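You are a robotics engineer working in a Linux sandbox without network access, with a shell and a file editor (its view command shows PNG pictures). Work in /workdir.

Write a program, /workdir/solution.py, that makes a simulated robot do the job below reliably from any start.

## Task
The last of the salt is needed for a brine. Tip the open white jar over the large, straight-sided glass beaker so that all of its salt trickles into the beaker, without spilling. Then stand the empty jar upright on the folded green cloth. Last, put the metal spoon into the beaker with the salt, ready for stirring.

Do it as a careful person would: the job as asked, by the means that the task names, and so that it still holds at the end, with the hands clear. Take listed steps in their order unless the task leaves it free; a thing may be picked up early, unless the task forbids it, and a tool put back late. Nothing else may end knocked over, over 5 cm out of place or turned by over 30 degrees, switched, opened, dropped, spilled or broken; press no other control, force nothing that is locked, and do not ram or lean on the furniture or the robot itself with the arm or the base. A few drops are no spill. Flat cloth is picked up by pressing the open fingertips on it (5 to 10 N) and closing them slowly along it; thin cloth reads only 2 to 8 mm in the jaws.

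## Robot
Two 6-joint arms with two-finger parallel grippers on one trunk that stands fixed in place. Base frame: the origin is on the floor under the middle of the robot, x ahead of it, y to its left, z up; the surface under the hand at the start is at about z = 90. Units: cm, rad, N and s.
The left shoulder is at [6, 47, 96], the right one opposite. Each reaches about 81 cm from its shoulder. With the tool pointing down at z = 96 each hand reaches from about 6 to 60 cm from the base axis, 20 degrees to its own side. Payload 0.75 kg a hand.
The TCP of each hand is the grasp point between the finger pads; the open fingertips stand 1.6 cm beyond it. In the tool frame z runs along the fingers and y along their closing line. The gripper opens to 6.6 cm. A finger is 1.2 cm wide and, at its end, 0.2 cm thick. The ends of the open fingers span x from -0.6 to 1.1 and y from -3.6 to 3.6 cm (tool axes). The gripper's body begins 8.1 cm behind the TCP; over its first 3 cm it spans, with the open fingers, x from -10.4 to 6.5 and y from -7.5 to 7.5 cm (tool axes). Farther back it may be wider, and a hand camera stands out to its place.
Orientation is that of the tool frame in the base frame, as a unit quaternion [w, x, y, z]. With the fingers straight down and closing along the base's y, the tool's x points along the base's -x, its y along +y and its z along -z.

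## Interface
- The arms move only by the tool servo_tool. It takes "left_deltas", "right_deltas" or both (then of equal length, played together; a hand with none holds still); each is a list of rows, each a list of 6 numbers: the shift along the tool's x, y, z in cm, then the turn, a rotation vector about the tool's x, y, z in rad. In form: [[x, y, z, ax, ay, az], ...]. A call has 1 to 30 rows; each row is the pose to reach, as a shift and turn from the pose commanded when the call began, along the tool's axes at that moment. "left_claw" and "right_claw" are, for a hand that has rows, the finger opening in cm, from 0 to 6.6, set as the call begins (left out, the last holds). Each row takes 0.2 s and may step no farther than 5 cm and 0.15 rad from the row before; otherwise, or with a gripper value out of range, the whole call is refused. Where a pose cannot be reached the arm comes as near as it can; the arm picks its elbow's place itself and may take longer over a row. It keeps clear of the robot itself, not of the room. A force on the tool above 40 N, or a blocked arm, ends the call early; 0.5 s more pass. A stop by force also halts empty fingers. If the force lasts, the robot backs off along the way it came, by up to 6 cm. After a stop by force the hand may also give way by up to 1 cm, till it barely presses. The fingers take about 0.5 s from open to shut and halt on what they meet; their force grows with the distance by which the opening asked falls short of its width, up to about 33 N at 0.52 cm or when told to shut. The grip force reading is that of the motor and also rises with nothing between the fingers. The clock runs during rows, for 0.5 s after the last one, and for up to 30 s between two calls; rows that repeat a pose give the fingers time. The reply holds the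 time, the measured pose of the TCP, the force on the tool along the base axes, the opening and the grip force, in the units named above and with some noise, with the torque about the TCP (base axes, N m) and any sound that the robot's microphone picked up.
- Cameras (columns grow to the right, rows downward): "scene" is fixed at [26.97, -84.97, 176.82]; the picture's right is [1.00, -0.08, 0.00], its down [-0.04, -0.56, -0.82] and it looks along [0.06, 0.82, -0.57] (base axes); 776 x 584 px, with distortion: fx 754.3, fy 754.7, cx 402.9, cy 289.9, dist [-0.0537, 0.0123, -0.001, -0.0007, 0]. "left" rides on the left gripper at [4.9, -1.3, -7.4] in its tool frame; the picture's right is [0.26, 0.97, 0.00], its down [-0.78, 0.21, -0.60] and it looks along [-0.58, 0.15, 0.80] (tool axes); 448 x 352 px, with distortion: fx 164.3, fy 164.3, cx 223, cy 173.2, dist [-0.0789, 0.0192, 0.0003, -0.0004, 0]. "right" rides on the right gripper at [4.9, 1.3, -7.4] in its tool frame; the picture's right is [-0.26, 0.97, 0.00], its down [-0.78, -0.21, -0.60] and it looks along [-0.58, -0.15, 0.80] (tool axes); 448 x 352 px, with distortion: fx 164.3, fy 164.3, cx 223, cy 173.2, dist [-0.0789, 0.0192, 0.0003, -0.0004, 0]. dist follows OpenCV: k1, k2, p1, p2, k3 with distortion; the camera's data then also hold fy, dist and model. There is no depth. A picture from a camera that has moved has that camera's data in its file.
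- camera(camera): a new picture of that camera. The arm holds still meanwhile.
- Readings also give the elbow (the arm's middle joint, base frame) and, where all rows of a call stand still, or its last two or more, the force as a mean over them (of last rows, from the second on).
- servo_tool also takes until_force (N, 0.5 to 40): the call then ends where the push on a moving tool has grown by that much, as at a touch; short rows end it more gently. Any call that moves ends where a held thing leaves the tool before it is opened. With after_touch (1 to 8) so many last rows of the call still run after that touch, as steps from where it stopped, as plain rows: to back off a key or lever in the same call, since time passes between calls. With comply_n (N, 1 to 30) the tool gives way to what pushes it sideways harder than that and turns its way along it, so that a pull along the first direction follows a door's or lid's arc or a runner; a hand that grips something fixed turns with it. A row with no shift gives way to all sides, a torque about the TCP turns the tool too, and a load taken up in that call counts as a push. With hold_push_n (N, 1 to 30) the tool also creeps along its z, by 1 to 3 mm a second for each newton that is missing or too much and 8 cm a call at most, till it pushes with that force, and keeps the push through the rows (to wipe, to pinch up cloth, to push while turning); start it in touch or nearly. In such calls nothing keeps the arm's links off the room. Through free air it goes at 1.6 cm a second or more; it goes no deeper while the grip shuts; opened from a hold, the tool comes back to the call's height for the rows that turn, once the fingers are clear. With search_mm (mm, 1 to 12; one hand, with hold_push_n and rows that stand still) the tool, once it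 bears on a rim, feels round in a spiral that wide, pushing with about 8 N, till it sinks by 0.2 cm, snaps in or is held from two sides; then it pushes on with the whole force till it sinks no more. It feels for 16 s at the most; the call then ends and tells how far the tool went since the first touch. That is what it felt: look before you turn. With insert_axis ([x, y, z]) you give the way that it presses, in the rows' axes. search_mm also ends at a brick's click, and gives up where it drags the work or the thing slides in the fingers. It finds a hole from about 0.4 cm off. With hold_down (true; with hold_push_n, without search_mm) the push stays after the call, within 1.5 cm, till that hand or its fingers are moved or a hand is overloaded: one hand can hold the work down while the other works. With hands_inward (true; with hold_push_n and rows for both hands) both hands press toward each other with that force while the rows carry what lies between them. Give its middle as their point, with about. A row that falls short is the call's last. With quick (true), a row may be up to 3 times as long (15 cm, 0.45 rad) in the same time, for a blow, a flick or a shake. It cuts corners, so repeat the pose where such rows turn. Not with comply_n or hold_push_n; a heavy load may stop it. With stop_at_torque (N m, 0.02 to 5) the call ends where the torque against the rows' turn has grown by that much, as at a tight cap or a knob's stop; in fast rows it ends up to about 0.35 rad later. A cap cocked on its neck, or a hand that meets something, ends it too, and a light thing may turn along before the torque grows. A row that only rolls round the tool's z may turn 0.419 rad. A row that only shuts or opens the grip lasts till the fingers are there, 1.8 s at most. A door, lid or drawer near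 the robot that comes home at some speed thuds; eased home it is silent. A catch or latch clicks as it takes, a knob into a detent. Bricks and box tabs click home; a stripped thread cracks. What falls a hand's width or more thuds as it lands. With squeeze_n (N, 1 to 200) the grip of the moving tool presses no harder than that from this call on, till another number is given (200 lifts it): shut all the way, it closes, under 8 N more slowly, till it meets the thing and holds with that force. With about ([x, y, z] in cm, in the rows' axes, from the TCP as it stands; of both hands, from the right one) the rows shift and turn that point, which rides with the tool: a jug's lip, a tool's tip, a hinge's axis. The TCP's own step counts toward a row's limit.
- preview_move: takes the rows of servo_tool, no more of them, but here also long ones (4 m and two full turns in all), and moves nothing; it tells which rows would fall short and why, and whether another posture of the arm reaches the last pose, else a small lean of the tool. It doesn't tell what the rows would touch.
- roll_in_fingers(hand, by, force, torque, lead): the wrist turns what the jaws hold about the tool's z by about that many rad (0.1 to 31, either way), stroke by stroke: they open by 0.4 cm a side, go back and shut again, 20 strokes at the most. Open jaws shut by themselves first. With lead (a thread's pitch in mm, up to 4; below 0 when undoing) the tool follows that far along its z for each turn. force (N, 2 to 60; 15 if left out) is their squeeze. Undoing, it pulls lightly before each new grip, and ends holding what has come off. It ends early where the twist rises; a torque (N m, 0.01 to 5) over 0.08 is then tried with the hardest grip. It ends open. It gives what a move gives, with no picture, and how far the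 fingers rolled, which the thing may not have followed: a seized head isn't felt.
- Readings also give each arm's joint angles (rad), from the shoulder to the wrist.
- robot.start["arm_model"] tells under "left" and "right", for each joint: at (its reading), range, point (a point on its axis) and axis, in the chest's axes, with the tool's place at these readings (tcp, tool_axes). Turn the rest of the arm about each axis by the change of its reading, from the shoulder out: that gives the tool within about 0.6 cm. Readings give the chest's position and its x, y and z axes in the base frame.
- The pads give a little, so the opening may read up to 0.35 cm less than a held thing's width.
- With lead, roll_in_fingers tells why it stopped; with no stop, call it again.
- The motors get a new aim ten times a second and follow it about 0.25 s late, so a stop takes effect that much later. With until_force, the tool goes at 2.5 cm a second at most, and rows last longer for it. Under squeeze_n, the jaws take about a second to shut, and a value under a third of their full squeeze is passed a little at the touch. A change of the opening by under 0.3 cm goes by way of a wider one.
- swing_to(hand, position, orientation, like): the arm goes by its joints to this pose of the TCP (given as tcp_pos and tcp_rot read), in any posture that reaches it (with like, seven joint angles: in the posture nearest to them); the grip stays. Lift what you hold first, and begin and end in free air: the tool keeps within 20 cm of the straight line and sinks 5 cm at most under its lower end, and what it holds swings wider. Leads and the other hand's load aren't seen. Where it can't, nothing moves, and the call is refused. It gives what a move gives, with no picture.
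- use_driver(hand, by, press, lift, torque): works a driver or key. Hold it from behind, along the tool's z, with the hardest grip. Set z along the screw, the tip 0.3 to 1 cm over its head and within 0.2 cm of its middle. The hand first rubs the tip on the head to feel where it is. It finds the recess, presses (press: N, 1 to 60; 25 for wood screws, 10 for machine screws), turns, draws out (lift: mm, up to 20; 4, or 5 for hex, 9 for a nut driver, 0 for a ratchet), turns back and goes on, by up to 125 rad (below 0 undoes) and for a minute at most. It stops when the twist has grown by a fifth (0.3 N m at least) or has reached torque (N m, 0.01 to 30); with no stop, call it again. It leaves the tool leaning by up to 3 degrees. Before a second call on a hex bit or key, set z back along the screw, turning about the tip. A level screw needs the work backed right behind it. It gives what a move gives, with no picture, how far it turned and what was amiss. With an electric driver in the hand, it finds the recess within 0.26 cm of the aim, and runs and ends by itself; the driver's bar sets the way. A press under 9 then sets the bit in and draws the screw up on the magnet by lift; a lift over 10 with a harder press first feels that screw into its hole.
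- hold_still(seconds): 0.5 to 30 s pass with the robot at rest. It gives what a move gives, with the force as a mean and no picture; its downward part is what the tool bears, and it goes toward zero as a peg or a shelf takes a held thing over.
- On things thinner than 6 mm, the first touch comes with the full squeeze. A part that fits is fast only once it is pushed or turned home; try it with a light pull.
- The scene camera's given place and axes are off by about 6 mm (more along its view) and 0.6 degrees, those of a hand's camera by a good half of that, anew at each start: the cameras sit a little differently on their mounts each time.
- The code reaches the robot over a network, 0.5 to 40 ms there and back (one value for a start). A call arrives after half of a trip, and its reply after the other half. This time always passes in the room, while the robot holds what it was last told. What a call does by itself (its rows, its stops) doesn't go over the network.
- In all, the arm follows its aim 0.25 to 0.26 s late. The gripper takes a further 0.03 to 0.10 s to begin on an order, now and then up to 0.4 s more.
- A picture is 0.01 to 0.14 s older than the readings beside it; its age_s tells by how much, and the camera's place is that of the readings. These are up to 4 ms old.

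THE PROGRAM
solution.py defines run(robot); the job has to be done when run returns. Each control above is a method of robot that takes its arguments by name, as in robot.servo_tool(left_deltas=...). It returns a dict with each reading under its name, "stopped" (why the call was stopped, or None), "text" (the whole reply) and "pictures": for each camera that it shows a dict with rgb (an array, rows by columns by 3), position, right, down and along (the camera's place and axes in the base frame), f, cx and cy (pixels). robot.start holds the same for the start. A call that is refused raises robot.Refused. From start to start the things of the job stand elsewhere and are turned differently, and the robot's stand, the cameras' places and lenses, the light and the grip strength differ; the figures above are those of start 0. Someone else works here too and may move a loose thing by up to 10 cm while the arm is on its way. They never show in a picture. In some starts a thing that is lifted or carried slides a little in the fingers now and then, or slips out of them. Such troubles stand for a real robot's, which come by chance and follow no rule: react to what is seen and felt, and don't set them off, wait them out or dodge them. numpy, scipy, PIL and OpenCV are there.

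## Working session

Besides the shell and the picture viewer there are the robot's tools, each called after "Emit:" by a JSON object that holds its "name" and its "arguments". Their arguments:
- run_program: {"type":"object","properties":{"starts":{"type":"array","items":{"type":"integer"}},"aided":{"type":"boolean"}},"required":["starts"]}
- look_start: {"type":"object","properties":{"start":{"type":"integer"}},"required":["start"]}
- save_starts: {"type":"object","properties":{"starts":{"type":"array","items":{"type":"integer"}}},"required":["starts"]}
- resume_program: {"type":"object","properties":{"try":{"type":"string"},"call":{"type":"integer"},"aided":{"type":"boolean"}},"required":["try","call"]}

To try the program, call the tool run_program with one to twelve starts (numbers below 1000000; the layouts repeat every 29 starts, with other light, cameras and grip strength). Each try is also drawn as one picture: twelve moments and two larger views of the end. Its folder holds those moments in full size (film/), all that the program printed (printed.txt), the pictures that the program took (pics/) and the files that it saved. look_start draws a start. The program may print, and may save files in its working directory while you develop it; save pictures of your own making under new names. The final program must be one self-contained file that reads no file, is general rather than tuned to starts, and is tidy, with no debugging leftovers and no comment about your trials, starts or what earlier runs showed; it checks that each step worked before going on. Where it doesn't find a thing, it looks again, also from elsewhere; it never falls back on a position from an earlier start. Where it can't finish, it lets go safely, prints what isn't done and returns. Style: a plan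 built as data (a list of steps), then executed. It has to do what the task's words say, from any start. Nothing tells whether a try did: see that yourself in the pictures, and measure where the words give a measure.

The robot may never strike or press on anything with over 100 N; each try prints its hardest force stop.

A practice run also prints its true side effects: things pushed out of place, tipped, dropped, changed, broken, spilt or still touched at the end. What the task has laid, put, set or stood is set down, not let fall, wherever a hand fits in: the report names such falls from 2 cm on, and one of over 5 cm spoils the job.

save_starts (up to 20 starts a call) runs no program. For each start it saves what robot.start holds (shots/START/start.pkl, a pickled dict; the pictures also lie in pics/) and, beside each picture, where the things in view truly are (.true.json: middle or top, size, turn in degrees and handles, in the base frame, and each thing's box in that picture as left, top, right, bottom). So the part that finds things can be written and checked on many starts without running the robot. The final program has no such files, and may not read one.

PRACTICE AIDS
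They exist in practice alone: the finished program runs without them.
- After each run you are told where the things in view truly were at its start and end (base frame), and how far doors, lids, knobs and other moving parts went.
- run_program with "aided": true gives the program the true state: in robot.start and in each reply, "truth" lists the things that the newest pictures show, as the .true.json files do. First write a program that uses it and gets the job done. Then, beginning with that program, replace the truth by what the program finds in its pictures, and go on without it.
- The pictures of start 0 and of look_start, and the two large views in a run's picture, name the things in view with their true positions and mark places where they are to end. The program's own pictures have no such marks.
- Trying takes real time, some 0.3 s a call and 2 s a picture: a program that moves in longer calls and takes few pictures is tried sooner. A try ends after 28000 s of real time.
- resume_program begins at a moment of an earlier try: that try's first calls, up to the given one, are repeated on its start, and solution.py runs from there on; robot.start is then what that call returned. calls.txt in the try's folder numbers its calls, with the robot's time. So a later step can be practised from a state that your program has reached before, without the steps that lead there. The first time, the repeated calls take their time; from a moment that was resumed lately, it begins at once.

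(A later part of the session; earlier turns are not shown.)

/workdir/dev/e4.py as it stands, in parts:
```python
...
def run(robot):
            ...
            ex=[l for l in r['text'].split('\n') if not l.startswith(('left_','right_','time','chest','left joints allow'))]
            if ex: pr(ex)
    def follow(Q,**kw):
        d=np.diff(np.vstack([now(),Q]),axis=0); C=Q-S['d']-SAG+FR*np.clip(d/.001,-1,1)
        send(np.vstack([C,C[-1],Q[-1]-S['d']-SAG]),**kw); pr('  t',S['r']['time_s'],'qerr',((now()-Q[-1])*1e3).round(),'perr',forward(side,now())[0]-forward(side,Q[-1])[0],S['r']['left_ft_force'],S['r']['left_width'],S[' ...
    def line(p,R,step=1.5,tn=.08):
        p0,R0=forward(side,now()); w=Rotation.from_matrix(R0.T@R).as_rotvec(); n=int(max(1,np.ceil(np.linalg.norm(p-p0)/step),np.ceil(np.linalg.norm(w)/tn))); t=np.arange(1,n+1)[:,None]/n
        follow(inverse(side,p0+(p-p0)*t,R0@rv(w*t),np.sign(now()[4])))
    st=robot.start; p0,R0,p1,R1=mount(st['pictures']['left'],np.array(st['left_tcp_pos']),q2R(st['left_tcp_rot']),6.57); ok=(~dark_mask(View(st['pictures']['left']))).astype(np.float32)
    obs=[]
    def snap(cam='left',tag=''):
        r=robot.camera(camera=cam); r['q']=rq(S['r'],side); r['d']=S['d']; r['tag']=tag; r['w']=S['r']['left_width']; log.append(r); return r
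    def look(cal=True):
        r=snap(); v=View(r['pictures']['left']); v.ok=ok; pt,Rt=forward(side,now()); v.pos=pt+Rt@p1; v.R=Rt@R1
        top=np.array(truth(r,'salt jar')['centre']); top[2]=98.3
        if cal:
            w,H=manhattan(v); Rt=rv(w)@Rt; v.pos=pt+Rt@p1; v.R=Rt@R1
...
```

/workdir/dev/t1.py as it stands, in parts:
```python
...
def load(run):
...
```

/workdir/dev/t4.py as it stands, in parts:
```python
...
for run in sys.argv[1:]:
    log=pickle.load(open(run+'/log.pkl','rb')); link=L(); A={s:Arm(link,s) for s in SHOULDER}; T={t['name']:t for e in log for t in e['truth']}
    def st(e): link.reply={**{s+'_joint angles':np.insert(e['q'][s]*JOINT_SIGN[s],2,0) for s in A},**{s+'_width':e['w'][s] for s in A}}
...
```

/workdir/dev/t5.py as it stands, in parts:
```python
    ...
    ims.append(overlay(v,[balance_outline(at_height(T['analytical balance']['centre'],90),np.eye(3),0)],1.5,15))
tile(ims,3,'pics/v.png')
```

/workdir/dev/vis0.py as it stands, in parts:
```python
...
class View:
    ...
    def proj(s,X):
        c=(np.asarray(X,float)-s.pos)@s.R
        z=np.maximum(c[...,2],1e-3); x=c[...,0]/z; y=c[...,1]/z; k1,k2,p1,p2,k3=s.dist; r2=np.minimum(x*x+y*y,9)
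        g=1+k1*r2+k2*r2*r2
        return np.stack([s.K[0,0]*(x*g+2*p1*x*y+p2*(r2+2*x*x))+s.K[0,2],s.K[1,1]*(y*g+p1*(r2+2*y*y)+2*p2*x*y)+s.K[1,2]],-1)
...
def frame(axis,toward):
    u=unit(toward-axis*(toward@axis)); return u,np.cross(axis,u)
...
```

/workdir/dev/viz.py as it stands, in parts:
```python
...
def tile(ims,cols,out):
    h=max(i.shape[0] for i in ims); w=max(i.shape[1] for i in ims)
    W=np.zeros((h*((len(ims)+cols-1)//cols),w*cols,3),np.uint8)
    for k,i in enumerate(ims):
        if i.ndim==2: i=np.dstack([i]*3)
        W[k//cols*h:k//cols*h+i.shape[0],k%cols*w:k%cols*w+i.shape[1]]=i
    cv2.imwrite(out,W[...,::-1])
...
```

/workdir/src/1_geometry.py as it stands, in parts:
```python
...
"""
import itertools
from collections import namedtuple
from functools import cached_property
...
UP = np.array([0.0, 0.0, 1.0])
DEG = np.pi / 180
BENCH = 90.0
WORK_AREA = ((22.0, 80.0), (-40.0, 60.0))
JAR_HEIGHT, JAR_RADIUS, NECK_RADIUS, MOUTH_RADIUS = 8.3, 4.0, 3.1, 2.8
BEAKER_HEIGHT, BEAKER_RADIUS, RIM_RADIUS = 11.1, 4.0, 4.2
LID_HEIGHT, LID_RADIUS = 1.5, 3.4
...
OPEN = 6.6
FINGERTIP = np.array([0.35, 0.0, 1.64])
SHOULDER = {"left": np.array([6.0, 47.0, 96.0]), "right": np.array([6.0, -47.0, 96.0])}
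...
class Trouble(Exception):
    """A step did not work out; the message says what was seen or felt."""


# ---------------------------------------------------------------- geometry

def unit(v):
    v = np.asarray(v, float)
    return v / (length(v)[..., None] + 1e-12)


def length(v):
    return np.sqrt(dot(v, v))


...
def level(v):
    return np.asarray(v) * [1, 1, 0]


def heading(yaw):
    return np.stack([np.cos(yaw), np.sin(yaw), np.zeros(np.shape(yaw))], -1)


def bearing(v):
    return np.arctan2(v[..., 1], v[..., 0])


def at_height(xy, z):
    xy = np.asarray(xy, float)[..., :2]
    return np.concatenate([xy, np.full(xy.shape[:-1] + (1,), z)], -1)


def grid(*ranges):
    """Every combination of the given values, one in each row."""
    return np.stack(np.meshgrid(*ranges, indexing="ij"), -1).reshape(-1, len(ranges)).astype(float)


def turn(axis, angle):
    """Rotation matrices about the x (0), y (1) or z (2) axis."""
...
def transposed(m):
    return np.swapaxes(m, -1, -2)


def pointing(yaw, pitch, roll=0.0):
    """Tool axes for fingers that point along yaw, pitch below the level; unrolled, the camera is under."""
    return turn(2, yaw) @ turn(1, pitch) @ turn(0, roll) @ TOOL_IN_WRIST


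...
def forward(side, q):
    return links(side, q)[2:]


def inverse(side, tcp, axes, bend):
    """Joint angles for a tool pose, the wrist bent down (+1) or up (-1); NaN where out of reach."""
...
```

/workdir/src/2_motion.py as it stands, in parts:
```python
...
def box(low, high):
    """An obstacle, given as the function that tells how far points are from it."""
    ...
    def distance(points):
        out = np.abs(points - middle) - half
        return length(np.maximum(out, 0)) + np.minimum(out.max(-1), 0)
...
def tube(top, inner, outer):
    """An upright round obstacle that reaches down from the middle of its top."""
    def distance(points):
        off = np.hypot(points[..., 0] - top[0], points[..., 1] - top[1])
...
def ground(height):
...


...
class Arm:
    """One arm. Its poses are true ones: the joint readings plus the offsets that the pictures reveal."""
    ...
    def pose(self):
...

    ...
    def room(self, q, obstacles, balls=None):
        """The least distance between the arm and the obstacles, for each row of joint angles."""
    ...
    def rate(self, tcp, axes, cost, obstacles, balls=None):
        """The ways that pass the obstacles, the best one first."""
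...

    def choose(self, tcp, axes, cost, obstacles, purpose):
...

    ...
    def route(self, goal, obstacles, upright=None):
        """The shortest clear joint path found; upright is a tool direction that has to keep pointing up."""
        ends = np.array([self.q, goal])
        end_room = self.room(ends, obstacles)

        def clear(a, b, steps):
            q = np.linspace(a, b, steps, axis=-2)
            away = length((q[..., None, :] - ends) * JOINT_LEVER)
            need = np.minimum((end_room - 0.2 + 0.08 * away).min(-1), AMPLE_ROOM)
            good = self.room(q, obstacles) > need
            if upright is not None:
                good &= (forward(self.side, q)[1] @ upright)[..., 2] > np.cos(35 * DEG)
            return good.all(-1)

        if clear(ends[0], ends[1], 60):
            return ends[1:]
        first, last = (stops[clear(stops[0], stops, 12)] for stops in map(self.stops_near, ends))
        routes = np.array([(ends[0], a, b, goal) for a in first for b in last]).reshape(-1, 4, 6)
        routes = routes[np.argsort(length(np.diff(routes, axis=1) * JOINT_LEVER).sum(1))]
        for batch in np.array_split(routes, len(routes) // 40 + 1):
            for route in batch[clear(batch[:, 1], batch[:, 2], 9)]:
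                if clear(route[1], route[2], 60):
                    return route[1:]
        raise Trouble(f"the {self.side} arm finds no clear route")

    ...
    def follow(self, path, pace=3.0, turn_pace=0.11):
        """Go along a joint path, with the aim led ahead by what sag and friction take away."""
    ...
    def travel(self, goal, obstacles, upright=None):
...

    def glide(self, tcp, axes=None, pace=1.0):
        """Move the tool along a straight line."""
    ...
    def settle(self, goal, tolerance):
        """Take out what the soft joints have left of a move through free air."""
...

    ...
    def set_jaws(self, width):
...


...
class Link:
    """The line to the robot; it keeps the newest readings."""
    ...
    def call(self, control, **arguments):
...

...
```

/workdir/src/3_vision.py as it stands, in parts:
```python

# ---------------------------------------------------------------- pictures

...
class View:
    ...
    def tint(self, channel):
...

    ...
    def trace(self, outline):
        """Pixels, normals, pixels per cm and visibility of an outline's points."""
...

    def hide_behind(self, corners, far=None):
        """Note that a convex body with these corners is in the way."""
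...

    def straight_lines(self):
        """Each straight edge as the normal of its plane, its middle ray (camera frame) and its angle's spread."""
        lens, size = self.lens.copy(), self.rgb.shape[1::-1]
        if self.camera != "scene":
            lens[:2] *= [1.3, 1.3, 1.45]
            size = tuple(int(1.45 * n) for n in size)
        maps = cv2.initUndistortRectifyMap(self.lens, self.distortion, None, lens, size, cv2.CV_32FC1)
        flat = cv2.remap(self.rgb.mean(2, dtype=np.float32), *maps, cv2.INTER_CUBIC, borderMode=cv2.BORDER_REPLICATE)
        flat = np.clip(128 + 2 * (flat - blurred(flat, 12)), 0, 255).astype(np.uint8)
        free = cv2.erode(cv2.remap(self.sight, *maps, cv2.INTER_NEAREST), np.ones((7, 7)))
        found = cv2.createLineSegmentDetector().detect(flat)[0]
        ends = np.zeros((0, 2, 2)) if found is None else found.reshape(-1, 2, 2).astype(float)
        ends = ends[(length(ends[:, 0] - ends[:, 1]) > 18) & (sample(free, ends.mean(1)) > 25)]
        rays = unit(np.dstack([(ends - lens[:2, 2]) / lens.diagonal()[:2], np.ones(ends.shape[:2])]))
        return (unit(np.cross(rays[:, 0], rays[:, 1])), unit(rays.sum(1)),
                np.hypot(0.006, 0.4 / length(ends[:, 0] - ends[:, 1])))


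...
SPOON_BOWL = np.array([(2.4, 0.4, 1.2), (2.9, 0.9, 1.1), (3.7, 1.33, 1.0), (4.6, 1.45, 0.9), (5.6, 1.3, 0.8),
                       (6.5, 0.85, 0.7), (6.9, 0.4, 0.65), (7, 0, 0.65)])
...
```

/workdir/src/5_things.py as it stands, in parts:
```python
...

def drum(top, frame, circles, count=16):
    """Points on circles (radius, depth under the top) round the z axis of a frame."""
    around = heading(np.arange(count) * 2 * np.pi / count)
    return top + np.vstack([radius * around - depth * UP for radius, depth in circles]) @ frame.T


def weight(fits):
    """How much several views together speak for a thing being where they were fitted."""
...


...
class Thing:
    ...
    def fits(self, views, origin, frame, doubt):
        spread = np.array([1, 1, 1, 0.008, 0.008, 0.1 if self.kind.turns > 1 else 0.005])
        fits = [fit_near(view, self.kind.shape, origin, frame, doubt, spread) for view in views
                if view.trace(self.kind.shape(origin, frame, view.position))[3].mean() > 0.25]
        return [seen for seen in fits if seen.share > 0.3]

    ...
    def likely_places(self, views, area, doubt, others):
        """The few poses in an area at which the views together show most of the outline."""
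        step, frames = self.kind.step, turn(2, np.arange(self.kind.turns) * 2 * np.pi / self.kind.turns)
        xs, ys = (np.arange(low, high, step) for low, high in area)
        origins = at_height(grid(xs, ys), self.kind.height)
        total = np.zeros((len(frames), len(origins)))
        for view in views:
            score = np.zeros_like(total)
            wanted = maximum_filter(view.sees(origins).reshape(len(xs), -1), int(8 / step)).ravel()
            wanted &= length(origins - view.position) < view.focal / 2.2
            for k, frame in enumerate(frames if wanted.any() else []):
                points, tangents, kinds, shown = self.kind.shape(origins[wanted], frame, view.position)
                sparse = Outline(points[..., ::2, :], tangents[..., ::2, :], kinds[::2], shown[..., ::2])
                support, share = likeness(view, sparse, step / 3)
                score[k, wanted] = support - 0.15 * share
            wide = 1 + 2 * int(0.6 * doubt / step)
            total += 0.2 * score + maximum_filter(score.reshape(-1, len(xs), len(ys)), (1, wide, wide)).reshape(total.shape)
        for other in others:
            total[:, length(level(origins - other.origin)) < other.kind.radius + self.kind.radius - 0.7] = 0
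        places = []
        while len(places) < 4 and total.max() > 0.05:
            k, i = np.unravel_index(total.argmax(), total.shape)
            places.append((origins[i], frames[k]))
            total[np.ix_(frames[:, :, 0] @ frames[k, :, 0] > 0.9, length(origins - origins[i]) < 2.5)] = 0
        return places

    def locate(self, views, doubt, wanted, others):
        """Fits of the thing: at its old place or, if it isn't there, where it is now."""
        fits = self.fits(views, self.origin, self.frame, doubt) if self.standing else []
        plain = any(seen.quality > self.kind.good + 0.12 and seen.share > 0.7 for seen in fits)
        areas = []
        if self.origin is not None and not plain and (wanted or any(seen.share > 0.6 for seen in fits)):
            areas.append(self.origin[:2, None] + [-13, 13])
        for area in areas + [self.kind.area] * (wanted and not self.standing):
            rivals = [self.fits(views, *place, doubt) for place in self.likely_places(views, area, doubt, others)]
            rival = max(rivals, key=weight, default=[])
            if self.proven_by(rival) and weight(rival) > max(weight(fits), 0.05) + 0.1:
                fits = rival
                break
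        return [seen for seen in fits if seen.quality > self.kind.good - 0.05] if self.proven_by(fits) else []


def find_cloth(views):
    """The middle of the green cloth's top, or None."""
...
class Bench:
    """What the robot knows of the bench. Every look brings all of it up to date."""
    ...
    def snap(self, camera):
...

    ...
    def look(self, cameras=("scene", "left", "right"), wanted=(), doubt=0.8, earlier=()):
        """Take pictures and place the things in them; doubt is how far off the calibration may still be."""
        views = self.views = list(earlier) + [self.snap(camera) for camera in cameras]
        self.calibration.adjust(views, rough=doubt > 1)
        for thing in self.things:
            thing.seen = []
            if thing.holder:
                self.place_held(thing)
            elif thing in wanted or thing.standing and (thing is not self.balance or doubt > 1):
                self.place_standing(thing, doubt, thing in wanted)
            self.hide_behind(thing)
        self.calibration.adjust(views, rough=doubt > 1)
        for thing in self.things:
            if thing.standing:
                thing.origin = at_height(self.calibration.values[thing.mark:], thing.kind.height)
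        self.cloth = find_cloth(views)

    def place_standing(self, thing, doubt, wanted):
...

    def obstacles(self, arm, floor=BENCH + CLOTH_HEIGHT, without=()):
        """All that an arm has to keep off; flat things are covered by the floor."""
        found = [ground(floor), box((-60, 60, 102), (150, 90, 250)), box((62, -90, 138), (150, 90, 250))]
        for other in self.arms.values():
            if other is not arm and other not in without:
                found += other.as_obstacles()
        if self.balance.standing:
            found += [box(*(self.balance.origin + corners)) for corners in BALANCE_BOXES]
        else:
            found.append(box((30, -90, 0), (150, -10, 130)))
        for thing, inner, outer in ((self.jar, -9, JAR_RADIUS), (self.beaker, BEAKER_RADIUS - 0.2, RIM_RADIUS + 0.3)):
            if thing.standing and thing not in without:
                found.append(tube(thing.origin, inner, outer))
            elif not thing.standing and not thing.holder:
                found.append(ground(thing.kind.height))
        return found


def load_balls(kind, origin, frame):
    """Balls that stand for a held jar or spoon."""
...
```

```bash
cd /workdir; python3 - <<'E'
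s=open('src/5_things.py').read()
a=s.index("Kind = "); b=s.index("def drum")
s=s[:a]+'''
# vagueness: error of the outline; good: quality that proves a fit; step: of the search; detail: pixels needed per cm.
Kind = namedtuple("Kind", "name shape height radius vagueness good step detail turns area")
BALANCE = Kind("balance", balance_outline, BENCH, 10, 0.4, 0.5, 1.0, 1.5, 1, ((32, 68), (-58, -12)))
JAR = Kind("jar", jar_outline, BENCH + JAR_HEIGHT, JAR_RADIUS, 0.08, 0.6, 0.6, 2.5, 1, WORK_AREA)
BEAKER = Kind("beaker", beaker_outline, BENCH + BEAKER_HEIGHT, BEAKER_RADIUS, 0.15, 0.45, 0.6, 2.5, 1, WORK_AREA)
SPOON = Kind("spoon", spoon_outline, BENCH, 0.5, 0.25, 0.5, 0.75, 3.3, 48, WORK_AREA)


'''+s[b:]
s=s.replace("< view.focal / 2.2","< view.focal / self.kind.detail")
s=s.replace("                if view.trace(self.kind.shape(origin, frame, view.position))[3].mean() > 0.25]","                if length(origin - view.position) < view.focal / self.kind.detail\n                and view.trace(self.kind.shape(origin, frame, view.position))[3].mean() > 0.25]")
s=s.replace("weight(rival) > max(weight(fits), 0.05) + 0.1","weight(rival) > max(weight(fits) + 0.1, 0.3)")
s=s.replace('''            self.hide_behind(thing)
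        self.calibration''','''            self.hide_behind(thing)
            if thing is self.jar:
                self.cloth = find_cloth(views)
                for view in views:
                    view.hide_colours()
        self.calibration''').replace('''thing.kind.height)
        self.cloth = find_cloth(views)
''','''thing.kind.height)
''')
open('src/5_things.py','w').write(s)
s=open('src/3_vision.py').read()
s=s.replace('''    def straight_lines(self):''','''    def hide_colours(self):
        """Leave out what is red or green: glass and steel aren't."""
        self.sight[cv2.dilate(np.maximum(self.red, self.tint(1)), np.ones((5, 5))) > 0.25] = 0

    def straight_lines(self):''')
open('src/3_vision.py','w').write(s)
E
python3 dev/t4.py runs/007_start6 runs/007_start9 runs/007_start11 | grep -v 'balance\|jar'
cat > src/6_plans.py <<'E'


# ---------------------------------------------------------------- tool poses for each part of the job

CAMERA, SIGHT = np.array([4.9, 0, -7.4]), unit([-0.25, 0, 1])
GRIP_PITCH, GRIP_DEPTH, GRIP_DROP = 9 * DEG, 0.7, 0.7
APPROACH = [(7.5, 2.5), (3.0, 0.0), (0.0, 0.0)]
TILTS = np.arange(20, 171, 10) * DEG
LIP_SETBACK = 1.5


def apply(axes, vectors):
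    return np.einsum("...ij,...j->...i", axes, vectors)


def tool_for(origin, frame, in_tool):
    """The tool pose that gives a held thing this pose."""
    axes = frame @ in_tool[1].T
    return origin - axes @ in_tool[0], axes


def viewpoints(target, yaw, pitch, far, blockers):
    """Tool poses from which the hand's camera sees the target, and what each costs."""
    choice = grid(np.arange(-90, 91, 15) * DEG, np.arange(-20, 41, 10) * DEG, [-5, 0, 6, 13])
    axes = pointing(yaw + choice[:, 0], pitch + choice[:, 1])
    eyes = target - (far + choice[:, 2:]) * (axes @ SIGHT)
    line = np.linspace(target, eyes, 9, axis=1)[:, 2:]
    gap = np.min([(distance(line) / length(line - target)).min(1) for distance in blockers], 0)
    cost = length(choice * [8, 12, 0.35]) + 60 * np.clip(0.15 - gap, 0, 0.3)
    return (eyes - axes @ CAMERA)[:, None], axes[:, None], cost


def neck_grip(top, yaw, back=0.0, rise=0.0):
    """The tool pose with the fingertips on either side of the jar's neck, or so far back and above."""
    axes = pointing(yaw, GRIP_PITCH)
    return top + (rise - GRIP_DROP) * UP + (GRIP_DEPTH - back) * heading(yaw) - axes @ FINGERTIP, axes


def facing_frame(axis):
    """The frame of a held jar, in the tool's axes, whose x points the way of the fingers."""
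    side = unit(np.cross(axis, UP))
    return np.stack([np.cross(side, axis), side, axis], 1)


def pouring(arm, in_tool, way, lead, short):
    """Tool poses for TILTS, about a beaker whose rim's middle is the origin, as low as there is room.

    The jar rolls to the given side; lead turns its lowest lip ahead of the lower finger, and short
    keeps the stream that much to the arm's side of the middle.
    """
    frames = (turn(1, np.arcsin(np.sin(TILTS) * np.sin(lead)))
              @ turn(0, way * np.arctan2(np.sin(TILTS) * np.cos(lead), np.cos(TILTS))))
    axis = frames[..., 2]
    top = -LIP_SETBACK * unit(level(axis)) - [short, 0, 0] - MOUTH_RADIUS * unit(axis * axis[:, 2:] - UP)
    tcp, axes = tool_for(top, frames, (in_tool[0], facing_frame(in_tool[1][:, 2])))
    heights, balls = np.arange(1.5, 14, 0.25), arm.balls
    middles = tcp[:, None] + balls[:, :3] @ transposed(axes) + heights[:, None, None, None] * UP
    beaker, floor = tube(np.zeros(3), BEAKER_RADIUS - 0.8, RIM_RADIUS + 0.8), ground(LID_HEIGHT - BEAKER_HEIGHT)
    tight = (np.minimum(beaker(middles), floor(middles)) - balls[:, 3]).min(-1) < 1.3
    return tcp + np.where(tight, heights[:, None], heights[0]).max(0)[:, None] * UP, axes


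def turned_about(origin, yaw, tcp, axes):
    spin = turn(2, yaw)[..., None, :, :]
    return origin + apply(spin, tcp), spin @ axes


def handle_grips():
    """Tool poses on the lying spoon's handle, in the spoon's frame, and what each costs."""
    along, lean, skew, flip = grid([-5.2, -4.4, -3.6, -2.8, -2], np.arange(-30, 51, 10) * DEG,
                                   np.arange(-20, 21, 10) * DEG, [0, np.pi]).T
    axes = turn(0, skew) @ pointing(0.0, np.pi / 2 - lean, flip)
    tips = np.stack([along, 0 * along, 0.5 * np.abs(np.sin(lean)) + 0.7 * np.abs(np.sin(skew))], 1)
    return tips - axes @ FINGERTIP, axes, np.abs(along + 4.4) + 12 * (lean - 0.3) ** 2 + 90 * skew ** 2


def spoon_dips(rim):
    """Runs of spoon poses from over the beaker down into it, bowl first, and what each costs."""
    yaw, lean, skew, gap = grid(np.arange(0, 360, 15) * DEG, np.arange(-24, 25, 12) * DEG,
                                np.array([-14, 0, 14]) * DEG, [0.3, 1.2]).T
    frames = turn(2, yaw) @ turn(0, skew) @ turn(1, np.pi / 2 + lean)
    deepest = rim + (0.5 + gap - BEAKER_HEIGHT) * UP + 4.6 * level(frames[..., 0])
    tips = np.linspace(rim + 2.5 * UP, deepest, 5, axis=1)
    cost = 3 * gap + 40 * np.maximum(np.hypot(lean, 1.4 * skew) - 0.3, 0)
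    return tips - (frames @ SPOON_BOWL[-1])[:, None], np.repeat(frames[:, None], 5, 1), cost
E
cat > src/7_job.py <<'E'


# ---------------------------------------------------------------- the job

# Where the left hand looks first: target, yaw and pitch in degrees, distance.
SURVEY = [((42, 28, 92), -5, 70, 36), ((44, 2, 94), -35, 55, 40), ((45, -10, 96), -95, 48, 42)]
# Further ways to look at a place: change of yaw and pitch in degrees, distance.
SECOND_LOOKS = [(0, 60, 26), (45, 75, 26), (-45, 50, 22)]
SEARCH_SPOTS = [(40, -12), (40, 10), (56, -8), (56, 18), (42, 36)]


class Job:
    def __init__(self, robot):
        link = Link(robot)
        self.left, self.right = Arm(link, "left"), Arm(link, "right")
        self.bench = Bench(link, {"left": self.left, "right": self.right})
        _, self.jar, self.beaker, self.spoon = self.bench.things

    # ---- looking

    def watch(self, arm, target, pitch, far, yaw=None, keep_off=()):
        """Bring a hand's camera to where it sees the target; tells whether it could."""
        target = np.array(target, float)
        yaw = bearing(target - SHOULDER[arm.side]) if yaw is None else yaw
        there = [t for t in self.bench.things if t.standing and length(level(t.origin - target)) < 2]
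        obstacles = self.bench.obstacles(arm)
        poses = viewpoints(target, yaw, pitch * DEG, far, self.bench.obstacles(arm, 0, there, known_only=True))
        for way in arm.rate(*poses, obstacles + list(keep_off))[1][:3]:
            with contextlib.suppress(NoRoute):
                arm.travel(way[0], obstacles)
                return True
        return False

    def find(self, name, found, near, wanted=(), doubt=0.8):
        """Look until found() is true: from here, from other sides of the place near, then all over the bench."""
        looks = [(near, *look) for look in SECOND_LOOKS if near is not None]
        looks += [(spot, 0, 70, 32) for spot in SEARCH_SPOTS]
        self.bench.look(wanted=wanted, doubt=doubt)
        for place, aside, pitch, far in looks:
            if found():
                return
            target = at_height(place, BENCH + 3)
            free = [arm for arm in (self.left, self.right) if not len(arm.load)]
            arm = min(free, key=lambda arm: length(target - SHOULDER[arm.side]))
            if self.watch(arm, target, pitch, far, bearing(target - SHOULDER[arm.side]) + aside * DEG):
                self.bench.look(wanted=wanted, doubt=doubt)
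        if not found():
            raise Trouble(f"the {name} is nowhere to be seen")

    def find_thing(self, thing, doubt=0.8):
        self.find(thing.name, lambda: thing.seen, thing.origin, [thing], doubt)

    def watch_beaker(self):
        """The right hand's camera keeps an eye on the beaker, out of the left hand's way."""
        keep_off = [tube(thing.origin + 25 * UP, -99, 15) for thing in (self.jar, self.beaker)]
        self.watch(self.right, self.beaker.origin - 4 * UP, 42, 30, keep_off=keep_off)

    def survey(self):
        bench, wanted = self.bench, [self.bench.balance, self.jar, self.beaker]
        views = bench.views
        for target, yaw, pitch, far in SURVEY:
            if self.watch(self.left, target, pitch, far, yaw * DEG):
                views.append(bench.snap("left"))
        bench.look([], wanted, 1.5, views)
        for thing in wanted:
            if not thing.standing:
                self.find_thing(thing, 1.5)
        self.watch(self.left, self.jar.origin - 2 * UP, 55, 20)
        self.watch(self.right, self.beaker.origin - 5 * UP, 65, 28, 75 * DEG)
        bench.look(["left", "right"], doubt=1.5)
        self.watch_beaker()
        self.find_thing(self.beaker, 1.2)

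    # ---- holding

    def take_hold(self, arm, thing, origin, frame):
        tcp, axes = arm.pose
        thing.holder, thing.mark, thing.in_tool = arm, None, ((origin - tcp) @ axes * [1, 0, 1], axes.T @ frame)
        arm.load = load_balls(thing.kind, *thing.in_tool)

    def lose_hold(self, thing):
        tcp, axes = thing.holder.pose
        thing.origin = at_height(tcp + axes @ thing.in_tool[0], thing.kind.height)
        thing.holder.load = np.zeros((0, 4))
        thing.holder, thing.frame = None, np.eye(3)

    def inspect(self, thing, cameras=("scene", "left", "right"), wanted=()):
        """Make sure that a thing is still in the fingers, and see how it sits."""
        self.bench.look(cameras, wanted)
        if thing.holder.width < GRIP_WIDTHS[thing.name][0]:
            raise Trouble(f"the {thing.name} has slipped out of the fingers")

    def seen_by(self, arm, thing):
        """The thing as this arm's own camera sees it now."""
        self.bench.look([arm.side], [thing])
        if not thing.seen:
            raise Trouble(f"the {thing.name} is no longer before the hand")
        return thing.seen[0]

    # ---- the jar

    def take_jar(self):
        arm, jar, bench = self.left, self.jar, self.bench
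        if jar.holder:
            return
        self.find_thing(jar)
        aside = np.arange(-120, 121, 7.5) * DEG
        yaws = bearing(jar.origin - SHOULDER[arm.side]) + aside
        poses = [neck_grip(jar.origin, yaws, *stage) for stage in APPROACH + [(0, 3)]]
        way = arm.choose(*(np.stack(part, 1) for part in zip(*poses)), 2 * np.abs(aside),
                         bench.obstacles(arm, BENCH - 1, [jar]), "the jar's neck")
        yaw, top = bearing(forward(arm.side, way[0])[1][:, 2]), jar.origin
        arm.travel(way[0], bench.obstacles(arm))
        for stage in APPROACH[1:]:
            for attempt in range(6):
                planned, top = top, self.seen_by(arm, jar).origin if attempt or stage[0] else top
                if length(top - planned) > 2:
                    raise Trouble("the jar has been moved")
                tcp, axes = neck_grip(top, yaw, *stage)
                if np.all(np.abs((tcp - arm.pose[0]) @ axes) < ((0.25, 0.1, 0.5) if stage[0] else (0.2, 0.25, 0.3))):
                    break
                arm.settle(arm.glide(tcp, axes), 0.12)
            else:
                raise Trouble("the fingers don't line up with the jar's neck")
        arm.set_jaws(0)
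        if not GRIP_WIDTHS["jar"][0] < arm.width < GRIP_WIDTHS["jar"][1]:
            raise Trouble(f"the jaws shut to {arm.width} cm, which is not the jar's neck")
        self.take_hold(arm, jar, top, np.eye(3))
        arm.glide(arm.pose[0] + 3.5 * UP)
        self.inspect(jar, [arm.side])

    def plan_pour(self):
        """The best way to pour: its style, the heading of the hand and the first posture."""
        arm, rim = self.jar.holder, self.beaker.origin
        aside = np.arange(-90, 91, 5) * DEG
        yaws = bearing(rim - SHOULDER[arm.side]) + aside
        obstacles, found = self.bench.obstacles(arm, BENCH - 1, [self.beaker]), []
        for style in grid([1, -1], np.array([30, 20, 10, 0]) * DEG, [0, 0.6, 1.2]):
            cost = 25 * (30 * DEG - style[1]) + 10 * style[2]
            if not found or cost < min(found)[0]:
                poses = turned_about(rim, yaws, *pouring(arm, self.jar.in_tool, *style))
                index, ways, costs = arm.rate(*poses, cost + 2 * np.abs(aside), obstacles)
                found += [(costs[0], tuple(style), yaws[index[0]], ways[0, 0])] if len(ways) else []
        if not found:
            raise Trouble("the arm has no clear way to tip the jar over the beaker")
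        return min(found)[1:]

    def pour(self):
        arm, jar, beaker = self.left, self.jar, self.beaker
        self.find_thing(beaker)
        planned = beaker.origin
        style, yaw, posture = self.plan_pour()
        arm.travel(posture, self.bench.obstacles(arm), jar.in_tool[1][:, 2])
        for first, last, turn_pace in POUR_STAGES:
            self.inspect(jar, wanted=[beaker])
            if length(beaker.origin - planned) > 1.5 or not (beaker.seen or first):
                raise Trouble("the beaker is no longer under the jar")
            poses = turned_about(beaker.origin, yaw, *pouring(arm, jar.in_tool, *style))
            path = inverse(arm.side, *poses, np.sign(posture[4]))
            arm.settle(path[first], 0.3)
            arm.follow(path[first + 1:last + 1], 1.5, turn_pace)
        self.bench.link.call("hold_still", seconds=2.5)
        self.inspect(jar)
        arm.follow(path[::-1], 1.5)

    def stand_jar(self):
        arm, jar, bench = self.left, self.jar, self.bench
        self.find("cloth", lambda: bench.cloth is not None, None)
        spot = bench.cloth
        aside = np.arange(-120, 121, 7.5) * DEG
        yaws = bearing(spot - SHOULDER[arm.side]) + aside

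        def standing(yaw, rise, back=0.0):
            return tool_for(spot + (JAR_HEIGHT + rise) * UP - back * heading(yaw), turn(2, yaw),
                            (jar.in_tool[0], facing_frame(jar.in_tool[1][:, 2])))

        poses = [standing(yaws, *stage) for stage in ((3, 0), (0, 0), (0, 3), (2.5, 7.5))]
        index, ways, _ = arm.rate(*(np.stack(part, 1) for part in zip(*poses)), 2 * np.abs(aside),
                                  bench.obstacles(arm, BENCH - 1))
        yaw = yaws[index[0]]
        arm.travel(ways[0, 0], bench.obstacles(arm), jar.in_tool[1][:, 2])
        self.inspect(jar)
        if bench.cloth is not None and length(bench.cloth - spot) > 2.5:
            raise Trouble("the cloth has been moved")
        arm.settle(arm.glide(*standing(yaw, 1.2)), 0.25)
        arm.glide(*standing(yaw, -0.3), pace=0.5)
        arm.set_jaws(OPEN)
        self.lose_hold(jar)
        arm.glide(arm.pose[0] - 3 * heading(yaw))
        arm.glide(arm.pose[0] - 4.5 * heading(yaw) + 2.5 * UP, pace=2)
        self.find_thing(jar)
        self.watch(arm, jar.origin - 3 * UP, 95, 20)
        bench.look()


GRIP_WIDTHS = {"jar": (5.4, 6.45), "spoon": (0.25, 1.3)}
POUR_STAGES = [(0, 4, 0.1), (4, 9, 0.04), (9, 12, 0.035), (12, 15, 0.035)]
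E
python3 - <<'E'
s=open('/workdir/src/1_geometry.py').read()
s=s.replace("import itertools\n","import contextlib\nimport itertools\n").replace('''felt."""
''','''felt."""


class NoRoute(Trouble):
    """An arm can't get to a posture from where it is."""
''')
open('/workdir/src/1_geometry.py','w').write(s)
s=open('/workdir/src/2_motion.py').read()
s=s.replace('raise Trouble(f"the {self.side} arm finds no clear route")','raise NoRoute(f"the {self.side} arm finds no clear route")')
open('/workdir/src/2_motion.py','w').write(s)
s=open('/workdir/src/5_things.py').read()
s=s.replace("without=()):\n        \"\"\"All that an arm has to keep off; flat things are covered by the floor.","without=(), known_only=False):\n        \"\"\"All that an arm has to keep off, with wherever things not yet found may be. The floor covers flat ones.")
s=s.replace("        else:\n            found.append(box((30","        elif not known_only:\n            found.append(box((30").replace("elif not thing.standing and not thing.holder:","elif not (thing.standing or thing.holder or known_only):")
open('/workdir/src/5_things.py','w').write(s)
E
cat > dev/rec.py <<'E'


# ---- recorder (development only)
import pickle,time,traceback
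np.set_printoptions(suppress=True,precision=2,linewidth=220)
_N={'jar':'salt jar','beaker':'large beaker','spoon':'sample spoon','balance':'analytical balance'}; _T={}; _F=[None]; _K=[0]
def pr(*a): print(*a,file=_F[0],flush=True)
def _wrap(cls,name,before=None,after=None):
    f=getattr(cls,name)
    def g(self,*a,**k):
        if before: before(self,*a,**k)
        t=time.process_time(); r=f(self,*a,**k)
        if after: after(self,r,time.process_time()-t,*a,**k)
        return r
    g.__name__=name; setattr(cls,name,g)
def _look(b,r,t,*a,**k):
    o=f' look #{_K[0]} {"".join(v.camera[0] for v in b.views)} {t:.1f}s'
    for th in b.things[1:]:
        if th.origin is None: continue
        T=_T.get(_N[th.name]); mid=th.origin+th.frame[:,2]*{'jar':-4.15,'beaker':-5.5,'spoon':.7}[th.name]
        o+=f' | {th.name[0].upper()}{th.mark or ""} {(mid-T["centre"] if T else mid).round(1)} '+' '.join(f'{s.view.camera[0]}{s.quality:.2f}' for s in th.seen)
        if th.holder: o+=f' held {th.in_tool[0]} {th.in_tool[1][:,2 if th.name=="jar" else 0]} w{th.holder.width}'
    T=_T.get('folded cleaning cloth'); pr(o,'| C',None if b.cloth is None else (b.cloth-(T['centre'] if T else 0))[:2].round(1))
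_wrap(Bench,'look',None,_look)
_wrap(Arm,'follow',None,lambda a,r,t,p,*x,**k:pr('  ',a.side[0],a.link.reply['time_s'],a.pose[0].round(1),'err',a.pose[0]-forward(a.side,np.reshape(p,(-1,6))[-1])[0],'q',a.q))
_wrap(Arm,'set_jaws',None,lambda a,r,t,w:pr('   jaws',w,a.width,a.link.reply[a.side+'_finger_force']))
_wrap(Trouble,'__init__',lambda s,*a:pr('!!',*a))
for _n,_f in list(vars(Job).items()):
    if callable(_f) and _n not in('__init__','seen_by','inspect','find'): _wrap(Job,_n,lambda s,*a,_n=_n,**k:pr('>',_n,*[getattr(x,'name',getattr(x,'side','')) for x in a]))
class _Rec:
    def __init__(s,robot): s.r=robot; s.start=robot.start; s.Refused=robot.Refused; s.log=[('start',{},robot.start)]; s.note(robot.start)
    def note(s,r): _T.update({t['name']:t for t in r.get('truth') or []})
    def __getattr__(s,n):
        def f(**k):
            _K[0]=len(s.log)
            try: r=getattr(s.r,n)(**k)
            except s.Refused as e: s.log.append((n,k,str(e))); raise
            s.log.append((n,k,r)); s.note(r); return r
        return f
_run=run
def run(robot):
    _F[0]=open('out.txt','w'); R=_Rec(robot)
    try: _run(R)
    finally: pr('cpu',time.process_time()); pickle.dump(R.log,open('log.pkl','wb'))
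E
cat > dev/tmp_run.py <<'E'
def run(robot):
    j=Job(robot); j.survey(); j.take_jar(); j.pour(); j.stand_jar()
E
cat src/*.py dev/tmp_run.py dev/rec.py > solution.py; python3 -c "import solution"; df -h /workdir | tail -1
```

```text
     beaker [-0.2 -0.2]  0.73 0:0.68/1.0 4:0.36/1.0 5:0.59/1.0
     beaker [-20.6  -0.8]  0.33 0:0.56/0.9 3:0.47/0.6 4:0.35/0.9 5:0.16/0.7
     beaker [-12.2  -0.8]  -0.0 0:0.20/1.0 3:0.33/0.4 4:0.43/0.8 5:0.27/0.9
     beaker [ 1.6 -2. ]  0.72 0:0.67/1.0 4:0.38/1.0 5:0.57/1.0
runs/007_start6 3.7694320678710938 [-0.01 -0.5   1.  ]
     beaker [-0.1 -0.4]  0.95 6:0.55/1.0 7:0.69/1.0 0:0.64/0.9
     spoon [-1.  37.9] -136 0.21 6:0.36/0.8 0:0.59/0.6
     spoon [-1.  37.9] 66 0.03 6:0.04/0.4 0:0.42/0.5
     spoon [ 1.2 36.4] 66 -0.06 6:0.21/0.5 7:0.30/0.3 0:0.25/0.5
     spoon [-1.  37.9] 36 0.14 6:0.45/0.5 0:0.50/0.3
10.794379711151123 [array([ 0.04, -0.07]), array([ 0.  , -0.43]), array([-0.11, -0.21])]
     beaker [-0.4 -0.1]  0.59 0:0.50/1.0 4:0.37/1.0 5:0.68/0.8
     beaker [-7.  31.7]  0 
     beaker [-19.6 -34.9]  0.0 0:0.23/0.6 2:0.36/1.0 4:0.25/0.4
     beaker [-17.2 -21.7]  0.09 0:0.38/0.9 4:0.30/1.0 5:0.32/1.0
runs/007_start9 3.3333847522735596 [-0.85  0.3   1.  ]
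     beaker [-0.6  0.7]  0.73 6:0.57/0.6 7:0.66/1.0 0:0.50/1.0
     spoon [-0.1  0.8] -1 0.37 0:0.67/1.0
     spoon [-9.9 48. ] 156 0.38 0:0.84/0.7
     spoon [-9.9 48.8] -38 0.37 0:0.73/0.9
     spoon [14.1 22.6] 21 0.24 7:0.89/0.4 0:0.29/0.4
9.382828712463379 [array([ 0.27, -0.09]), array([-0.03,  0.4 ]), array([0.37, 0.06]), array([-9.7 , 48.43])]
     beaker [0.1 0. ]  0.64 0:0.64/1.0 4:0.40/0.7 5:0.53/1.0
     beaker [-4.1  7.2]  -0.03 0:0.40/0.7 4:0.19/0.9 5:0.29/1.0
     beaker [-23.9   2.4]  0.14 0:0.45/0.9 4:0.38/0.8 5:0.14/0.7
     beaker [-16.1  34.8]  -0.02 0:0.37/0.4 3:0.19/0.4
runs/007_start11 3.4857423305511475 [-0.4 -0.1  1. ]
     beaker [-0.2 -0. ]  0.84 6:0.58/1.0 7:0.65/1.0 0:0.67/0.6
     spoon [ 2.2 38.9] 158 0.08 6:0.39/0.7 0:0.34/0.6
     spoon [ 0.8 39.6] -45 0.31 6:0.49/0.8 0:0.50/0.7
     spoon [ 4.5 37.4] 158 0.23 6:0.47/0.7 0:0.41/0.9
     spoon [17.2 15.6] -142 0.21 6:0.46/1.0 7:0.35/1.0
10.263739585876465 [array([ 0.18, -0.46]), array([-0.  , -0.33]), array([ 0.14, -0.4 ])]
/dev/vda        252G  1.7G   80G   3% /
```

Emit:
{"name": "run_program", "arguments": {"starts": [19], "aided": true}}

```text
start 19: the program ran to its end; ended at 112 s after 86 calls; force stops 0; side effects: none; picture: runs/008_start19/film.png
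truly, at the start (base frame, cm): salt jar middle [46.3, 10.3, 94.1], turned -93.0 degrees; large beaker middle [39.4, -1.9, 95.6], turned -50.0 degrees; folded cleaning cloth middle [56.7, 36.5, 91.0], turned 117.0 degrees; sample spoon middle [45.0, -15.1, 90.7], turned 147.0 degrees; analytical balance door middle [48.2, -40.2, 111.8], turned to 0.0 degrees (shut 0.0, open 100.0); analytical balance tare key middle [39.0, -45.0, 95.6], slid to -0.0 (shut 0.0, open 0.2); analytical balance middle [53.8, -40.0, 109.2], turned 0.0 degrees; analytical balance weighing pan middle [57.0, -40.0, 97.0], slid to -0.0 (shut 0.0, open 0.1); plastic beaker middle [49.0, -78.0, 95.6], turned 100.0 degrees
truly, at the end (base frame, cm): salt jar middle [56.4, 35.1, 96.2], turned -63.0 degrees; large beaker middle [39.4, -1.9, 95.6], turned -50.0 degrees; folded cleaning cloth middle [56.7, 36.5, 91.0], turned 117.0 degrees; sample spoon middle [45.0, -15.1, 90.7], turned 147.0 degrees; analytical balance door middle [48.2, -40.2, 111.8], turned to 0.0 degrees (shut 0.0, open 100.0); lid middle [59.4, 10.0, 90.7], turned 0.0 degrees; standards drawer middle [51.5, 33.3, 74.7], slid to 0.0 (shut 0.0, open 38.0); analytical balance weighing pan middle [57.0, -40.0, 97.0], slid to -0.0 (shut 0.0, open 0.1); analytical balance middle [53.8, -40.0, 109.2], turned 0.0 degrees
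truly, parts that move: analytical balance door turns from 0 (shut) to 100 (open) degrees: 0 at the start, 0 to 0 on the way, 0 at the end; analytical balance tare key slides from 0 (shut) to 2 (open) mm: -0 at the start, -0 to -0 on the way, -0 at the end; analytical balance weighing pan slides from 0 (shut) to 1 (open) mm: -0 at the start, -0 to -0 on the way, -0 at the end; standards drawer slides from 0 (shut) to 380 (open) mm: 0 at the start, 0 to 0 on the way, 0 at the end; archive drawer slides from 0 (shut) to 380 (open) mm: 0 at the start, 0 to 0 on the way, 0 at the end
```

```bash
cd /workdir; cat runs/008_start19/out.txt; du -sh runs/008_start19
```

```text
> survey
> watch left    
!! the left arm finds no clear route
!! the left arm finds no clear route
!! the left arm finds no clear route
> watch left    
!! the left arm finds no clear route
!! the left arm finds no clear route
!! the left arm finds no clear route
> watch left    
!! the left arm finds no clear route
!! the left arm finds no clear route
   l 6.2 [ 47.7  19.4 112.2] err [ 0.12  0.03 -0.21] q [-0.27  0.3   1.21 -0.89  1.46  1.41]
 look #3 srll 1.9s | J20 [-0.9 -0.1  0. ] s1.06 l1.00 | B22 [-0.7  0.   0. ] s0.75 l0.43 | C [-0.8 -1.6]
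> watch left   
   l 11.7 [ 40.5  14.8 106.2] err [ 0.13 -0.02  0.04] q [-0.75 -0.    1.69  0.    0.84 -0.  ]
> watch right    
   r 16.5 [ 36.2 -11.7 113.3] err [ 0.1  -0.09  0.05] q [ 0.77  0.13  1.23  0.22  1.41 -0.53]
 look #8 lr 0.3s | J20 [-1.  -0.3  0. ] l0.98 r0.82 | B22 [-0.9 -0.1  0. ] l0.68 r0.63 | C [-1.5 -1.8]
> watch_beaker
> watch right   
   r 19.3 [ 25.  -20.8 113.1] err [-0.09 -0.11  0.46] q [ 0.94 -0.62  2.11  0.    0.79 -0.01]
> find_thing beaker 
 look #12 slr 0.5s | J20 [-1.  -0.2  0. ] s1.05 l0.95 | B22 [-0.9 -0.1  0. ] s0.73 l0.68 r0.54 | C [-1.9 -1.3]
> take_jar
> find_thing jar
 look #15 slr 0.4s | J20 [-1.  -0.2  0. ] s1.06 l0.95 | B22 [-0.9 -0.   0. ] s0.73 l0.68 r0.53 | C [-1.8 -1.2]
   l 25.1 [ 39.3  16.  101. ] err [0.12 0.14 0.3 ] q [-0.75 -0.02  2.42 -0.01 -0.68  0.01]
 look #19 l 0.3s | J20 [-1.  -0.2  0. ] l1.01 | B22 [-0.9 -0.   0. ]  | C None
   l 27.9 [42.5 12.5 98.2] err [ 0.05 -0.13  0.11] q [-0.76  0.18  2.27 -0.   -0.73  0.  ]
   l 29.5 [42.5 12.8 98. ] err [ 0.05  0.09 -0.1 ] q [-0.75  0.18  2.27 -0.01 -0.72  0.01]
   l 31.0 [42.4 12.6 98.1] err [-0.02 -0.1  -0.01] q [-0.76  0.18  2.27  0.   -0.72  0.  ]
 look #23 l 0.2s | J20 [-1.1 -0.2  0. ] l0.91 | B22 [-1.  0.  0.]  | C None
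   l 33.1 [44.7 10.7 98. ] err [ 0.13  0.06 -0.06] q [-0.75  0.26  2.16 -0.   -0.68 -0.  ]
   l 34.6 [44.5 10.7 98. ] err [-0.12 -0.04 -0.05] q [-0.76  0.25  2.16 -0.   -0.69  0.  ]
   l 36.2 [44.6 10.7 98.1] err [-0.01 -0.01  0.09] q [-0.75  0.25  2.16  0.01 -0.68 -0.  ]
 look #27 l 0.3s | J20 [-1.1 -0.1  0. ] l0.96 | B22 [-1.  0.  0.]  | C None
   jaws 0 5.99 32.9
> take_hold left jar  
   l 40.1 [ 44.5  10.7 101.2] err [-0.02 -0.02 -0.5 ] q [-0.75  0.17  2.13  0.01 -0.56 -0.01]
 look #30 l 0.2s | J [-1.2 -0.2 -0.1] l1.03 held [-0.16 -0.04  0.75] [-0.99 -0.01 -0.16] w5.99 | B22 [-1.  0.  0.]  | C None
> pour
> find_thing beaker
 look #33 slr 0.7s | J [-1.2 -0.1 -0.1] l1.02 held [-0.15 -0.05  0.73] [-0.99 -0.01 -0.16] w5.99 | B22 [-1. -0.  0.] s0.72 l0.50 r0.57 | C [-1.6 -1.1]
> plan_pour
   l 47.4 [ 34.3  -0.1 111.1] err [ 0.06 -0.   -0.3 ] q [-0.86  0.1   1.73 -1.33  0.51  1.17]
 look #39 slr 0.6s | J [-1.1 -0.3 -0. ] l0.94 held [-0.25 -0.01  0.75] [-0.98 -0.01 -0.19] w6.01 | B22 [-1. -0.  0.] s0.73 r0.66 | C [-1.5 -1.2]
   l 51.1 [ 35.4  -1.  108.2] err [ 0.14  0.09 -0.37] q [-0.83  0.23  1.52 -0.93  0.74  0.11]
 look #43 slr 0.6s | J [-1.1 -0.1 -0. ] l0.98 held [-0.16 -0.1   0.64] [-0.98 -0.02 -0.19] w6.01 | B22 [-1.  -0.1  0. ] s0.72 l0.71 r0.65 | C [-1.5 -1.1]
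   l 53.3 [ 35.3  -1.3 108.6] err [-0.02 -0.11  0.12] q [-0.83  0.23  1.51 -0.93  0.73  0.1 ]
   l 59.6 [ 37.8  -1.7 105.7] err [ 0.14 -0.06 -0.24] q [-0.78  0.31  1.57 -1.29  0.7  -0.51]
 look #48 slr 0.5s | J [-1.2 -0.1  0.2] l1.05 held [-0.15 -0.08  0.68] [-0.98 -0.02 -0.18] w5.99 | B22 [-1.1 -0.1  0. ] s0.74 l0.75 r0.61 | C [-1.7 -1.4]
   l 61.8 [ 37.6  -1.7 105.4] err [-0.03 -0.06 -0.61] q [-0.79  0.3   1.58 -1.28  0.68 -0.51]
   l 63.3 [ 37.7  -1.7 106. ] err [ 0.11 -0.03  0.02] q [-0.78  0.3   1.57 -1.28  0.69 -0.52]
   l 68.0 [ 38.4  -1.  106.2] err [-0.14 -0.01  0.31] q [-0.76  0.3   1.73 -1.84  0.7  -0.5 ]
 look #54 slr 0.6s | J [-1.2 -0.1  0.1] l1.03 held [-0.17 -0.05  0.72] [-0.98 -0.02 -0.17] w5.98 | B22 [-1.1 -0.1  0. ] s0.66 l0.84 r0.60 | C [-1.5 -1.2]
   l 70.1 [ 38.7  -0.9 105.9] err [ 0.13  0.04 -0.02] q [-0.76  0.3   1.74 -1.85  0.69 -0.49]
   l 74.7 [ 39.   -0.4 105. ] err [0.02 0.05 0.07] q [-0.77  0.37  1.86 -2.38  0.92 -0.45]
 look #60 slr 0.6s | J [-1.1 -0.   0.1] l0.94 held [-0.15 -0.02  0.75] [-0.99 -0.01 -0.16] w5.94 | B22 [-1.1 -0.1  0. ] s0.65 l0.82 r0.62 | C [-1.5 -1.1]
   l 85.5 [ 34.1  -0.2 111.8] err [-0.05  0.01  0.39] q [-0.86  0.09  1.72 -1.34  0.51  1.15]
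> stand_jar
 look #65 slr 0.6s | J [-1.2 -0.2  0. ] l0.97 held [-0.23 -0.01  0.75] [-0.98 -0.01 -0.19] w5.94 | B22 [-1.1 -0.1  0. ] s0.68 r0.62 | C [-1.5 -1.2]
   l 92.9 [ 54.4  35.5 103.8] err [-0.07  0.03  0.55] q [-0.24  0.02  2.22 -0.01 -0.49 -0.  ]
 look #71 slr 0.6s | J [-1.2 -0.  -0.1] l1.01 held [-0.15 -0.01  0.7 ] [-0.99 -0.   -0.17] w5.94 | B22 [-1.1 -0.1  0. ] s0.69 r0.63 | C [-1.9 -1.7]
   l 95.5 [ 54.5  35.4 102. ] err [-0.07 -0.02  0.49] q [-0.24  0.07  2.24 -0.01 -0.59 -0.01]
   l 97.0 [ 54.6  35.5 101.6] err [0.05 0.07 0.12] q [-0.23  0.08  2.24 -0.   -0.6  -0.  ]
   l 99.1 [ 54.5  35.3 100.3] err [-0.03 -0.15  0.37] q [-0.24  0.12  2.26 -0.   -0.65 -0.  ]
   jaws 6.6 6.59 0.2
> lose_hold jar
   l 102.7 [ 51.6  36.  100.9] err [-0.01 -0.05  0.59] q [-0.24  0.03  2.37  0.   -0.69 -0.  ]
   l 104.7 [ 47.2  37.1 103.9] err [-0.08  0.04  0.54] q [-0.23 -0.19  2.49  0.01 -0.61 -0.01]
> find_thing jar
 look #80 slr 0.5s | J24 [-1.   2.5 -2.1] s1.02 | B22 [-1.1 -0.1  0. ] s0.70 r0.64 | C [-1.8 -1.5]
> watch left   
   l 111.6 [ 54.6  37.7 107.3] err [ 0.15 -0.09 -0.  ] q [-0.19  0.45  0.9  -0.01  1.7   0.  ]
 look #86 slr 0.4s | J24 [-1.   2.5 -2.1] s1.00 | B22 [-1.1 -0.1  0. ] s0.71 r0.61 | C None
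cpu 12.028090043
49M	runs/008_start19
```

```bash
cd /workdir; cat > dev/sh.py <<'E'
import sys,pickle; sys.path.insert(0,'dev'); from viz import *
log=pickle.load(open(sys.argv[1]+'/log.pkl','rb')); S=float(sys.argv[2]); ims=[]
for k in eval(sys.argv[4]):
    n,a,r=log[k]
    if n!='camera': continue
    p=r['pictures'][a['camera']]; im=p['rgb']
    if a['camera']=='scene':
        prev=[x[2] for x in log[:k] if isinstance(x[2],dict) and 'left_tcp_pos' in x[2]][-1]; side=sys.argv[5] if len(sys.argv)>5 else 'left'
        u=proj(p,np.array(prev[side+'_tcp_pos'])-[0,0,4]); l,t=int(np.clip(u[0]-112,0,776-224)),int(np.clip(u[1]-88,0,584-176)); im=cv2.resize(im[t:t+176,l:l+224],None,fx=2,fy=2,interpolation=cv2.INTER_CUBIC)
    im=cv2.resize(im,None,fx=S,fy=S,interpolation=cv2.INTER_CUBIC); cv2.putText(im,f'{k} {a["camera"]}',(4,im.shape[0]-6),0,.5,(255,255,0)); ims.append(im)
tile(ims,int(sys.argv[3]),'pics/v.png')
E
python3 dev/sh.py runs/008_start19 1.15 3 '[46,47,48,52,53,54,63,85,65]'
```

```text
(no output)
```

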